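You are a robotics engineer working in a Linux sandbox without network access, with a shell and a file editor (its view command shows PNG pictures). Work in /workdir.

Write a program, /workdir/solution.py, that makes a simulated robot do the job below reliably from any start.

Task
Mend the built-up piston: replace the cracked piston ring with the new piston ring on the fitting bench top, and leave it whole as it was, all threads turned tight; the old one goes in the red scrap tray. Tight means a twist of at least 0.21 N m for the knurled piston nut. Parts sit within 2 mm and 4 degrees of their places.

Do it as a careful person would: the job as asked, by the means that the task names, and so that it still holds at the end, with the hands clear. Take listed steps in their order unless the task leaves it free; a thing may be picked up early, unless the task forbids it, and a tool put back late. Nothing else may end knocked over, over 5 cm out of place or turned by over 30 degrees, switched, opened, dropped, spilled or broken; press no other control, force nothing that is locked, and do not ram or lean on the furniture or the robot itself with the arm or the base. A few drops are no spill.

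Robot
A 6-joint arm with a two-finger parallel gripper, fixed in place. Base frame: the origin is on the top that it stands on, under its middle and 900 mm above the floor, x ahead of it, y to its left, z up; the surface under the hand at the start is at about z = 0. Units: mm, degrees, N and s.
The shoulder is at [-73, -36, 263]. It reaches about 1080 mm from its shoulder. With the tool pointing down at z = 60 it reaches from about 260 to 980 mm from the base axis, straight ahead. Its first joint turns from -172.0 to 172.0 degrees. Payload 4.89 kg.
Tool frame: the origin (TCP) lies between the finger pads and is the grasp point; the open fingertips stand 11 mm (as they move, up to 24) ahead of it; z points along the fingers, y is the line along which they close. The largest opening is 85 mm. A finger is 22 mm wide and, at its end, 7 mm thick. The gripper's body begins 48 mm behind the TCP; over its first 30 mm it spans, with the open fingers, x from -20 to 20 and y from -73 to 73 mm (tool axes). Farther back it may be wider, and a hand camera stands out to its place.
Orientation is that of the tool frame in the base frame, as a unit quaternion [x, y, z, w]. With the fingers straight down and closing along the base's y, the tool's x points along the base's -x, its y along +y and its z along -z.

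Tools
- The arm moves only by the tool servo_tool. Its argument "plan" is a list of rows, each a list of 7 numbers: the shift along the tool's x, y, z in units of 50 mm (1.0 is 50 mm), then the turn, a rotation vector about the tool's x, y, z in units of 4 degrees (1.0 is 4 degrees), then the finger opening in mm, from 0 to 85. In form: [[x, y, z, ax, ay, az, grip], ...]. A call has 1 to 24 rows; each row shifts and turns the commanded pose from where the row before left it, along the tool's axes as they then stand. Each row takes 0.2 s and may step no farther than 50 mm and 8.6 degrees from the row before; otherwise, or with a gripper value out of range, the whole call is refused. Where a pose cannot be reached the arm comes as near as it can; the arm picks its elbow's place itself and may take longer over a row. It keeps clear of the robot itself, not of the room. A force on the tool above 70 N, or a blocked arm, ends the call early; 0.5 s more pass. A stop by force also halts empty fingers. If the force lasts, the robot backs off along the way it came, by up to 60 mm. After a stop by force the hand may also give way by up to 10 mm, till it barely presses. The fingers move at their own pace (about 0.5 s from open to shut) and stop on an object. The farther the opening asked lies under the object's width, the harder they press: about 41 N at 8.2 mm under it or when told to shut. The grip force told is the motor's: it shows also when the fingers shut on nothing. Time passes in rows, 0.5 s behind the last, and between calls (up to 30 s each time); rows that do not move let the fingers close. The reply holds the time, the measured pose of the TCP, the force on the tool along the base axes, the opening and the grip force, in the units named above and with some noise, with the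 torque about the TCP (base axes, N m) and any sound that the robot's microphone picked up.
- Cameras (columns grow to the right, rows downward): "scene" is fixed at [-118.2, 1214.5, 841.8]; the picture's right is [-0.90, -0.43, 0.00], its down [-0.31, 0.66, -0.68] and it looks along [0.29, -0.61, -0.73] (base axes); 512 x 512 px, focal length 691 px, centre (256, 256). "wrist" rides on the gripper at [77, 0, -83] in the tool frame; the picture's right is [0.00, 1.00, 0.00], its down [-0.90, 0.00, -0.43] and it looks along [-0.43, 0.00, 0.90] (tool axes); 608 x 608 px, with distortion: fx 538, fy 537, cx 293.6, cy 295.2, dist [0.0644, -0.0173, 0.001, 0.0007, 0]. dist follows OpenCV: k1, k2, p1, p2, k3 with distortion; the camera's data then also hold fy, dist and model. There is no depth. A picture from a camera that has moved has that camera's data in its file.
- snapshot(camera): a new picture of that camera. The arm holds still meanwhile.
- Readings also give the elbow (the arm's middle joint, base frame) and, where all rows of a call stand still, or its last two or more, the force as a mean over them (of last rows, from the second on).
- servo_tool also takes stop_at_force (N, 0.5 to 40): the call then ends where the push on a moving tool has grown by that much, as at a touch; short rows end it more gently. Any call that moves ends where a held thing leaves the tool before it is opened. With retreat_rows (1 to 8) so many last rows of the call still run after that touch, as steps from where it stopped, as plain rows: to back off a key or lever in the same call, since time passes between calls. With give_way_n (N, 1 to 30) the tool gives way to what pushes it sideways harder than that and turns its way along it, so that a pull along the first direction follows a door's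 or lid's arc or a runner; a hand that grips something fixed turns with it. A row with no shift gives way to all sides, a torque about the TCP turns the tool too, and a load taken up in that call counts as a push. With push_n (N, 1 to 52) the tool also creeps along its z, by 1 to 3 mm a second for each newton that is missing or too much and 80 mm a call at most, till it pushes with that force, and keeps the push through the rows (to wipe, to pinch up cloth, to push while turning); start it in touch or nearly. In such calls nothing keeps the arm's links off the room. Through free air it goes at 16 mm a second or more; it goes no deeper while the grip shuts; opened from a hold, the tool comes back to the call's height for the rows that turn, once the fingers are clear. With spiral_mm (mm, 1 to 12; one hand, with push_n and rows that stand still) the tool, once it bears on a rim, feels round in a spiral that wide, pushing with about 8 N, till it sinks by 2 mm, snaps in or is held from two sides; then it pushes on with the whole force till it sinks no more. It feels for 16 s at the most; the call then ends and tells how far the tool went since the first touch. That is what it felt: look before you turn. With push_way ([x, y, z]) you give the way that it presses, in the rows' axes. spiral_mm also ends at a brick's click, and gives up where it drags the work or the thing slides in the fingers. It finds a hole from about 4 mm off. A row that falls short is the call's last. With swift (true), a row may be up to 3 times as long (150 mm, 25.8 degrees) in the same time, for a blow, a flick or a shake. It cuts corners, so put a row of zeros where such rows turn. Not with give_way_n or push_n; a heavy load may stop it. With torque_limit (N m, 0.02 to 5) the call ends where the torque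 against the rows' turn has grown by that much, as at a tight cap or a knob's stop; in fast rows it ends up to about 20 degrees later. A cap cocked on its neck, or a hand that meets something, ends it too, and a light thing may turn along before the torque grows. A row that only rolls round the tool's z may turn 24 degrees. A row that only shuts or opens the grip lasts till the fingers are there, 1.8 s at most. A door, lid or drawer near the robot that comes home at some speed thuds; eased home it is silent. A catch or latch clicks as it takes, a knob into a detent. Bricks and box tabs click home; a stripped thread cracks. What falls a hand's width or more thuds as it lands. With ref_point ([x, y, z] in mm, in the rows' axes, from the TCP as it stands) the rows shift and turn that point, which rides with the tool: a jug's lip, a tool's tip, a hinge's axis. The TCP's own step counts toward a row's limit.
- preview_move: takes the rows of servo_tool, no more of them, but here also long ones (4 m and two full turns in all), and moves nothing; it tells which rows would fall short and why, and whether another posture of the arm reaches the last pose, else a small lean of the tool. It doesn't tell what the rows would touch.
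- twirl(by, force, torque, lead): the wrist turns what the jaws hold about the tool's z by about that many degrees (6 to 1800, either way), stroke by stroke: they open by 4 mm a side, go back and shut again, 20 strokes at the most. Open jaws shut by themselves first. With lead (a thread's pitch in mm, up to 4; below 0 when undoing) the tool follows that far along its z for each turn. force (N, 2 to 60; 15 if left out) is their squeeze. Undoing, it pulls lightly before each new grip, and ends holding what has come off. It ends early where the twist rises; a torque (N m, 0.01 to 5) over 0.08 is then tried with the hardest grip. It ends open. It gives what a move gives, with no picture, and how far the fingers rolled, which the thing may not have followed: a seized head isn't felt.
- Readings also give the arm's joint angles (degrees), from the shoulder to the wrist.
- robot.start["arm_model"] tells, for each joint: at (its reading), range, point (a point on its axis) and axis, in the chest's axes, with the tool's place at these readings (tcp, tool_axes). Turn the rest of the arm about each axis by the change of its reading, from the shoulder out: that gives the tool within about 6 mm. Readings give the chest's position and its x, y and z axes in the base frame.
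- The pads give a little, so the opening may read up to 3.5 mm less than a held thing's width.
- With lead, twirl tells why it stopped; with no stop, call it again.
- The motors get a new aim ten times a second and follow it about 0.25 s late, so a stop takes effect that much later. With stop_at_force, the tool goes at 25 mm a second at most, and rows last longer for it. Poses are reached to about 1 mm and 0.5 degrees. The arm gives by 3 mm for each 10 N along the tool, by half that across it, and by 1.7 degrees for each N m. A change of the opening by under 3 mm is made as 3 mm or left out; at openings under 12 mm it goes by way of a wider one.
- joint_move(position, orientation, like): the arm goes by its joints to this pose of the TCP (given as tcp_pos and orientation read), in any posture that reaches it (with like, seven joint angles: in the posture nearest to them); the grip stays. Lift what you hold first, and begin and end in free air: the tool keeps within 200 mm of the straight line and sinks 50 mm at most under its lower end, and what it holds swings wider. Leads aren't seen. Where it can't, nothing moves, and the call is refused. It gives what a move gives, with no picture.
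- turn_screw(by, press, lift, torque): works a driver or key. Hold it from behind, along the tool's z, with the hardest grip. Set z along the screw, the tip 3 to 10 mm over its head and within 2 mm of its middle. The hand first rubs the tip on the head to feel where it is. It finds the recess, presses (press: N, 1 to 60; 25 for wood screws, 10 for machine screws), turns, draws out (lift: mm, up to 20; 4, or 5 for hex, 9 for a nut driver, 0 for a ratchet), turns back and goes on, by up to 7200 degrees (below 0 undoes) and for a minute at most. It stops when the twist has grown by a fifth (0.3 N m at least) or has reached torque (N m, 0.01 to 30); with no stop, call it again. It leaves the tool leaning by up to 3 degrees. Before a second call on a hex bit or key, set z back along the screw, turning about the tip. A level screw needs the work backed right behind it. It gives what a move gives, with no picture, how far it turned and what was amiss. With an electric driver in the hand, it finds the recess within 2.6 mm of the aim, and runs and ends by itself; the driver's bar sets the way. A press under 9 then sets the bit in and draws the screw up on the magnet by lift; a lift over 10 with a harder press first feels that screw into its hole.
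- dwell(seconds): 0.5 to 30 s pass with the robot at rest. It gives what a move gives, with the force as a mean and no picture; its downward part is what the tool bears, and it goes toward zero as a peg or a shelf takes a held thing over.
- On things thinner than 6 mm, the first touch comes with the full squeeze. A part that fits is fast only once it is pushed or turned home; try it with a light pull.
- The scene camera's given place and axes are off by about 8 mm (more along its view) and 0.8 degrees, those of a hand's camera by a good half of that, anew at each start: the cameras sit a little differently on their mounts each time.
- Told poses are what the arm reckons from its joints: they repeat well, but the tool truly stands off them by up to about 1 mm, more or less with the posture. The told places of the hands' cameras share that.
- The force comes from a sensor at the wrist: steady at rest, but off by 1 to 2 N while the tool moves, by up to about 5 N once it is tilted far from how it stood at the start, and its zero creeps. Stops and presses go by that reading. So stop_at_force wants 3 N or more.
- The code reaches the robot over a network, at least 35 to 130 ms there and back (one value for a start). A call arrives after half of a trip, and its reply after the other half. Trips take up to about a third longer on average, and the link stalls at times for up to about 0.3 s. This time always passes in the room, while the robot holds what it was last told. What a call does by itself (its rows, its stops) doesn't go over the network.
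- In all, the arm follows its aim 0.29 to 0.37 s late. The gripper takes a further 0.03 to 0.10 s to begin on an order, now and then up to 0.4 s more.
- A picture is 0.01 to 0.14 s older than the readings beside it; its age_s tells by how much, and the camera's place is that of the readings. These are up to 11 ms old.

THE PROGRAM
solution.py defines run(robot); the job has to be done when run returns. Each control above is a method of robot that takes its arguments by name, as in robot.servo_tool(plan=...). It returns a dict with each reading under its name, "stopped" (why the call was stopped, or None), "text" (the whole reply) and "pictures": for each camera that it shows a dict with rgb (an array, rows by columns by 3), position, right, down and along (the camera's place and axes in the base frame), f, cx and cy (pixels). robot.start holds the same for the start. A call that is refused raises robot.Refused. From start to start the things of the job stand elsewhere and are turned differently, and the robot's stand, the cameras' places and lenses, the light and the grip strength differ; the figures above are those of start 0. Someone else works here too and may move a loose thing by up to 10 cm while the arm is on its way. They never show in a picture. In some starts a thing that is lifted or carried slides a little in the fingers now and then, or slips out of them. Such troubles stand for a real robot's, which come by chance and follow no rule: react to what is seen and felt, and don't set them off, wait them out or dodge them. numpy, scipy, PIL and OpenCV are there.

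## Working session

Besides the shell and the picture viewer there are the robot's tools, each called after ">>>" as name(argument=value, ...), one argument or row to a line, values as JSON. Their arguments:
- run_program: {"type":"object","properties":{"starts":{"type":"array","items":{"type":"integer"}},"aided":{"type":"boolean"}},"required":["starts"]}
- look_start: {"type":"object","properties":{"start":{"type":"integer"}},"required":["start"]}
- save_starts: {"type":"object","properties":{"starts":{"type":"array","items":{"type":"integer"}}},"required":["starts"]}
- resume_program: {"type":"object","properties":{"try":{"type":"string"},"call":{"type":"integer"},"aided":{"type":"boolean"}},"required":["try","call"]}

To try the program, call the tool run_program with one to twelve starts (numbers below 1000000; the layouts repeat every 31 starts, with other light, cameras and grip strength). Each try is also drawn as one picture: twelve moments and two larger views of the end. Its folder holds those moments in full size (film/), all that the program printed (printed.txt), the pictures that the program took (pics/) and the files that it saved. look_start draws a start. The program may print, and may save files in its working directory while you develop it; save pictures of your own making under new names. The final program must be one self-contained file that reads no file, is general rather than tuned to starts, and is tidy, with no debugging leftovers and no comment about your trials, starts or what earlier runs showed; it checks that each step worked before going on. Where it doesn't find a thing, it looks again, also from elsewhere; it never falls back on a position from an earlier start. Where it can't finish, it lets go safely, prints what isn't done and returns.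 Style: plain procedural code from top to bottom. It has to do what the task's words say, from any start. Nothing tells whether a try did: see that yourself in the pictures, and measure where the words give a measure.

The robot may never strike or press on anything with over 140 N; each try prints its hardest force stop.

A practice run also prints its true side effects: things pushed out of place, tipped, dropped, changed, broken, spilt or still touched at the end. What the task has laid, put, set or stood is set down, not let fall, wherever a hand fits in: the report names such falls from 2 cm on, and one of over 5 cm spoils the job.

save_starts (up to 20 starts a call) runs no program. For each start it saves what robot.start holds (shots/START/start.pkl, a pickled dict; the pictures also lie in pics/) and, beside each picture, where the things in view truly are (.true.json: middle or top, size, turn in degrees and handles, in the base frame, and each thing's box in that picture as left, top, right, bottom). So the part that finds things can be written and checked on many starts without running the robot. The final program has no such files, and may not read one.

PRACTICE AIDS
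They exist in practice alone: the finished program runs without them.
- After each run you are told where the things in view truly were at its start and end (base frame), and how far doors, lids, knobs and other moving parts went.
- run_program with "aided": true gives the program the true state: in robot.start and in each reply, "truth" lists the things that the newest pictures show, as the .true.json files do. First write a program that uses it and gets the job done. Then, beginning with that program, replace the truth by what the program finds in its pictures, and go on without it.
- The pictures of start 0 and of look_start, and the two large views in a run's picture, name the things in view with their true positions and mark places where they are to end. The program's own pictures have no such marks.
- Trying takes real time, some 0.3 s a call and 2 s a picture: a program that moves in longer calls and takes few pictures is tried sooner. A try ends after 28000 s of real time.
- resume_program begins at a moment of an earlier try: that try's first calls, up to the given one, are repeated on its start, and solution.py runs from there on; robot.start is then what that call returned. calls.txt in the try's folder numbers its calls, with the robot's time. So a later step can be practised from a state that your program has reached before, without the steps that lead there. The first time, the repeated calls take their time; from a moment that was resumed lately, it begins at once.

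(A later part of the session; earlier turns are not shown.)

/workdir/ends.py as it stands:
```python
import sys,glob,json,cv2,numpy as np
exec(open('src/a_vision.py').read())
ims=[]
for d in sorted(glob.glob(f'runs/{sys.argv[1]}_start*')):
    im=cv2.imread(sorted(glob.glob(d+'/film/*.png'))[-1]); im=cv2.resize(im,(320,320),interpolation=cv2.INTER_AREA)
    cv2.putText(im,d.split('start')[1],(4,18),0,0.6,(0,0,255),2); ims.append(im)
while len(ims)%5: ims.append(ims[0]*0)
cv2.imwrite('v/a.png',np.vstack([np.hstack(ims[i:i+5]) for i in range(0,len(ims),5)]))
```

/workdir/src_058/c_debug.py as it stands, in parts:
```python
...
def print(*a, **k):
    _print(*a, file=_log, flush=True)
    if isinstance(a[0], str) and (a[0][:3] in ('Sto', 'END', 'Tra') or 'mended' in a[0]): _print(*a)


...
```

```bash
cd /workdir && ls -la solution.py && wc -l solution.py && python3 -c "import ast;ast.parse(open('solution.py').read());print('ok')" && grep -n -i -E "open\(|truth|pickle|imwrite|\.save" solution.py; python3 ends.py 059; ls -la v/a.png; ls -d */ | head -50
```

```text
-rw-r--r-- 1 agent agent 58664 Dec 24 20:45 solution.py
1257 solution.py
ok
-rw-r--r-- 1 agent agent 1139041 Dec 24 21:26 v/a.png
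__pycache__/
pics/
runs/
shots/
src/
src_010/
src_013/
src_016/
src_019/
src_020/
src_027/
src_028/
src_058/
start0/
v/
```

View /workdir/v/a.png

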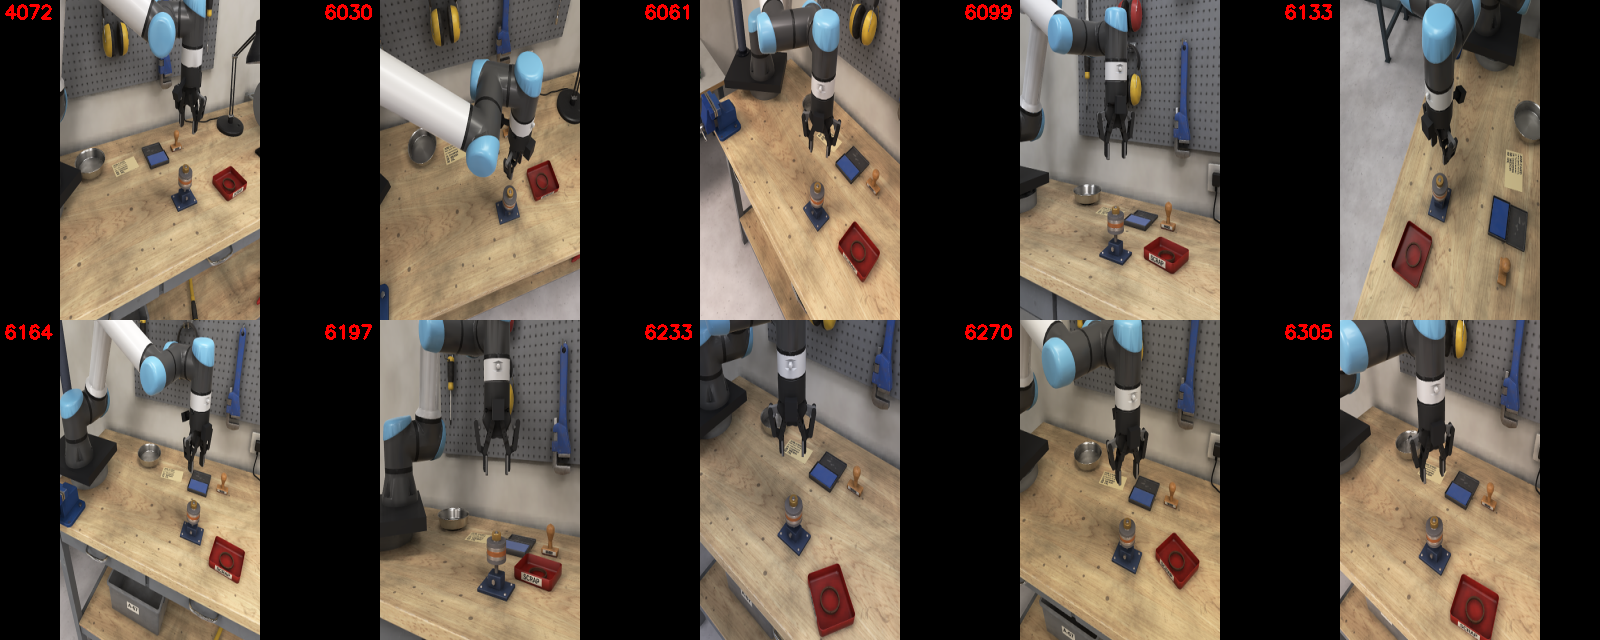

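```bash
cd /workdir && ls runs | tail -25; cat ends.py
```

```text
057_start3111
057_start4045
057_start4046
057_start4050
057_start4076
058_start3049
058_start3055
058_start4036
058_start4046
058_start5004
058_start5009
058_start5013
058_start5037
058_start5041
058_start5047
059_start4072
059_start6030
059_start6061
059_start6099
059_start6133
059_start6164
059_start6197
059_start6233
059_start6270
059_start6305
import sys,glob,json,cv2,numpy as np
exec(open('src/a_vision.py').read())
ims=[]
for d in sorted(glob.glob(f'runs/{sys.argv[1]}_start*')):
    im=cv2.imread(sorted(glob.glob(d+'/film/*.png'))[-1]); im=cv2.resize(im,(320,320),interpolation=cv2.INTER_AREA)
    cv2.putText(im,d.split('start')[1],(4,18),0,0.6,(0,0,255),2); ims.append(im)
while len(ims)%5: ims.append(ims[0]*0)
cv2.imwrite('v/a.png',np.vstack([np.hstack(ims[i:i+5]) for i in range(0,len(ims),5)]))
```

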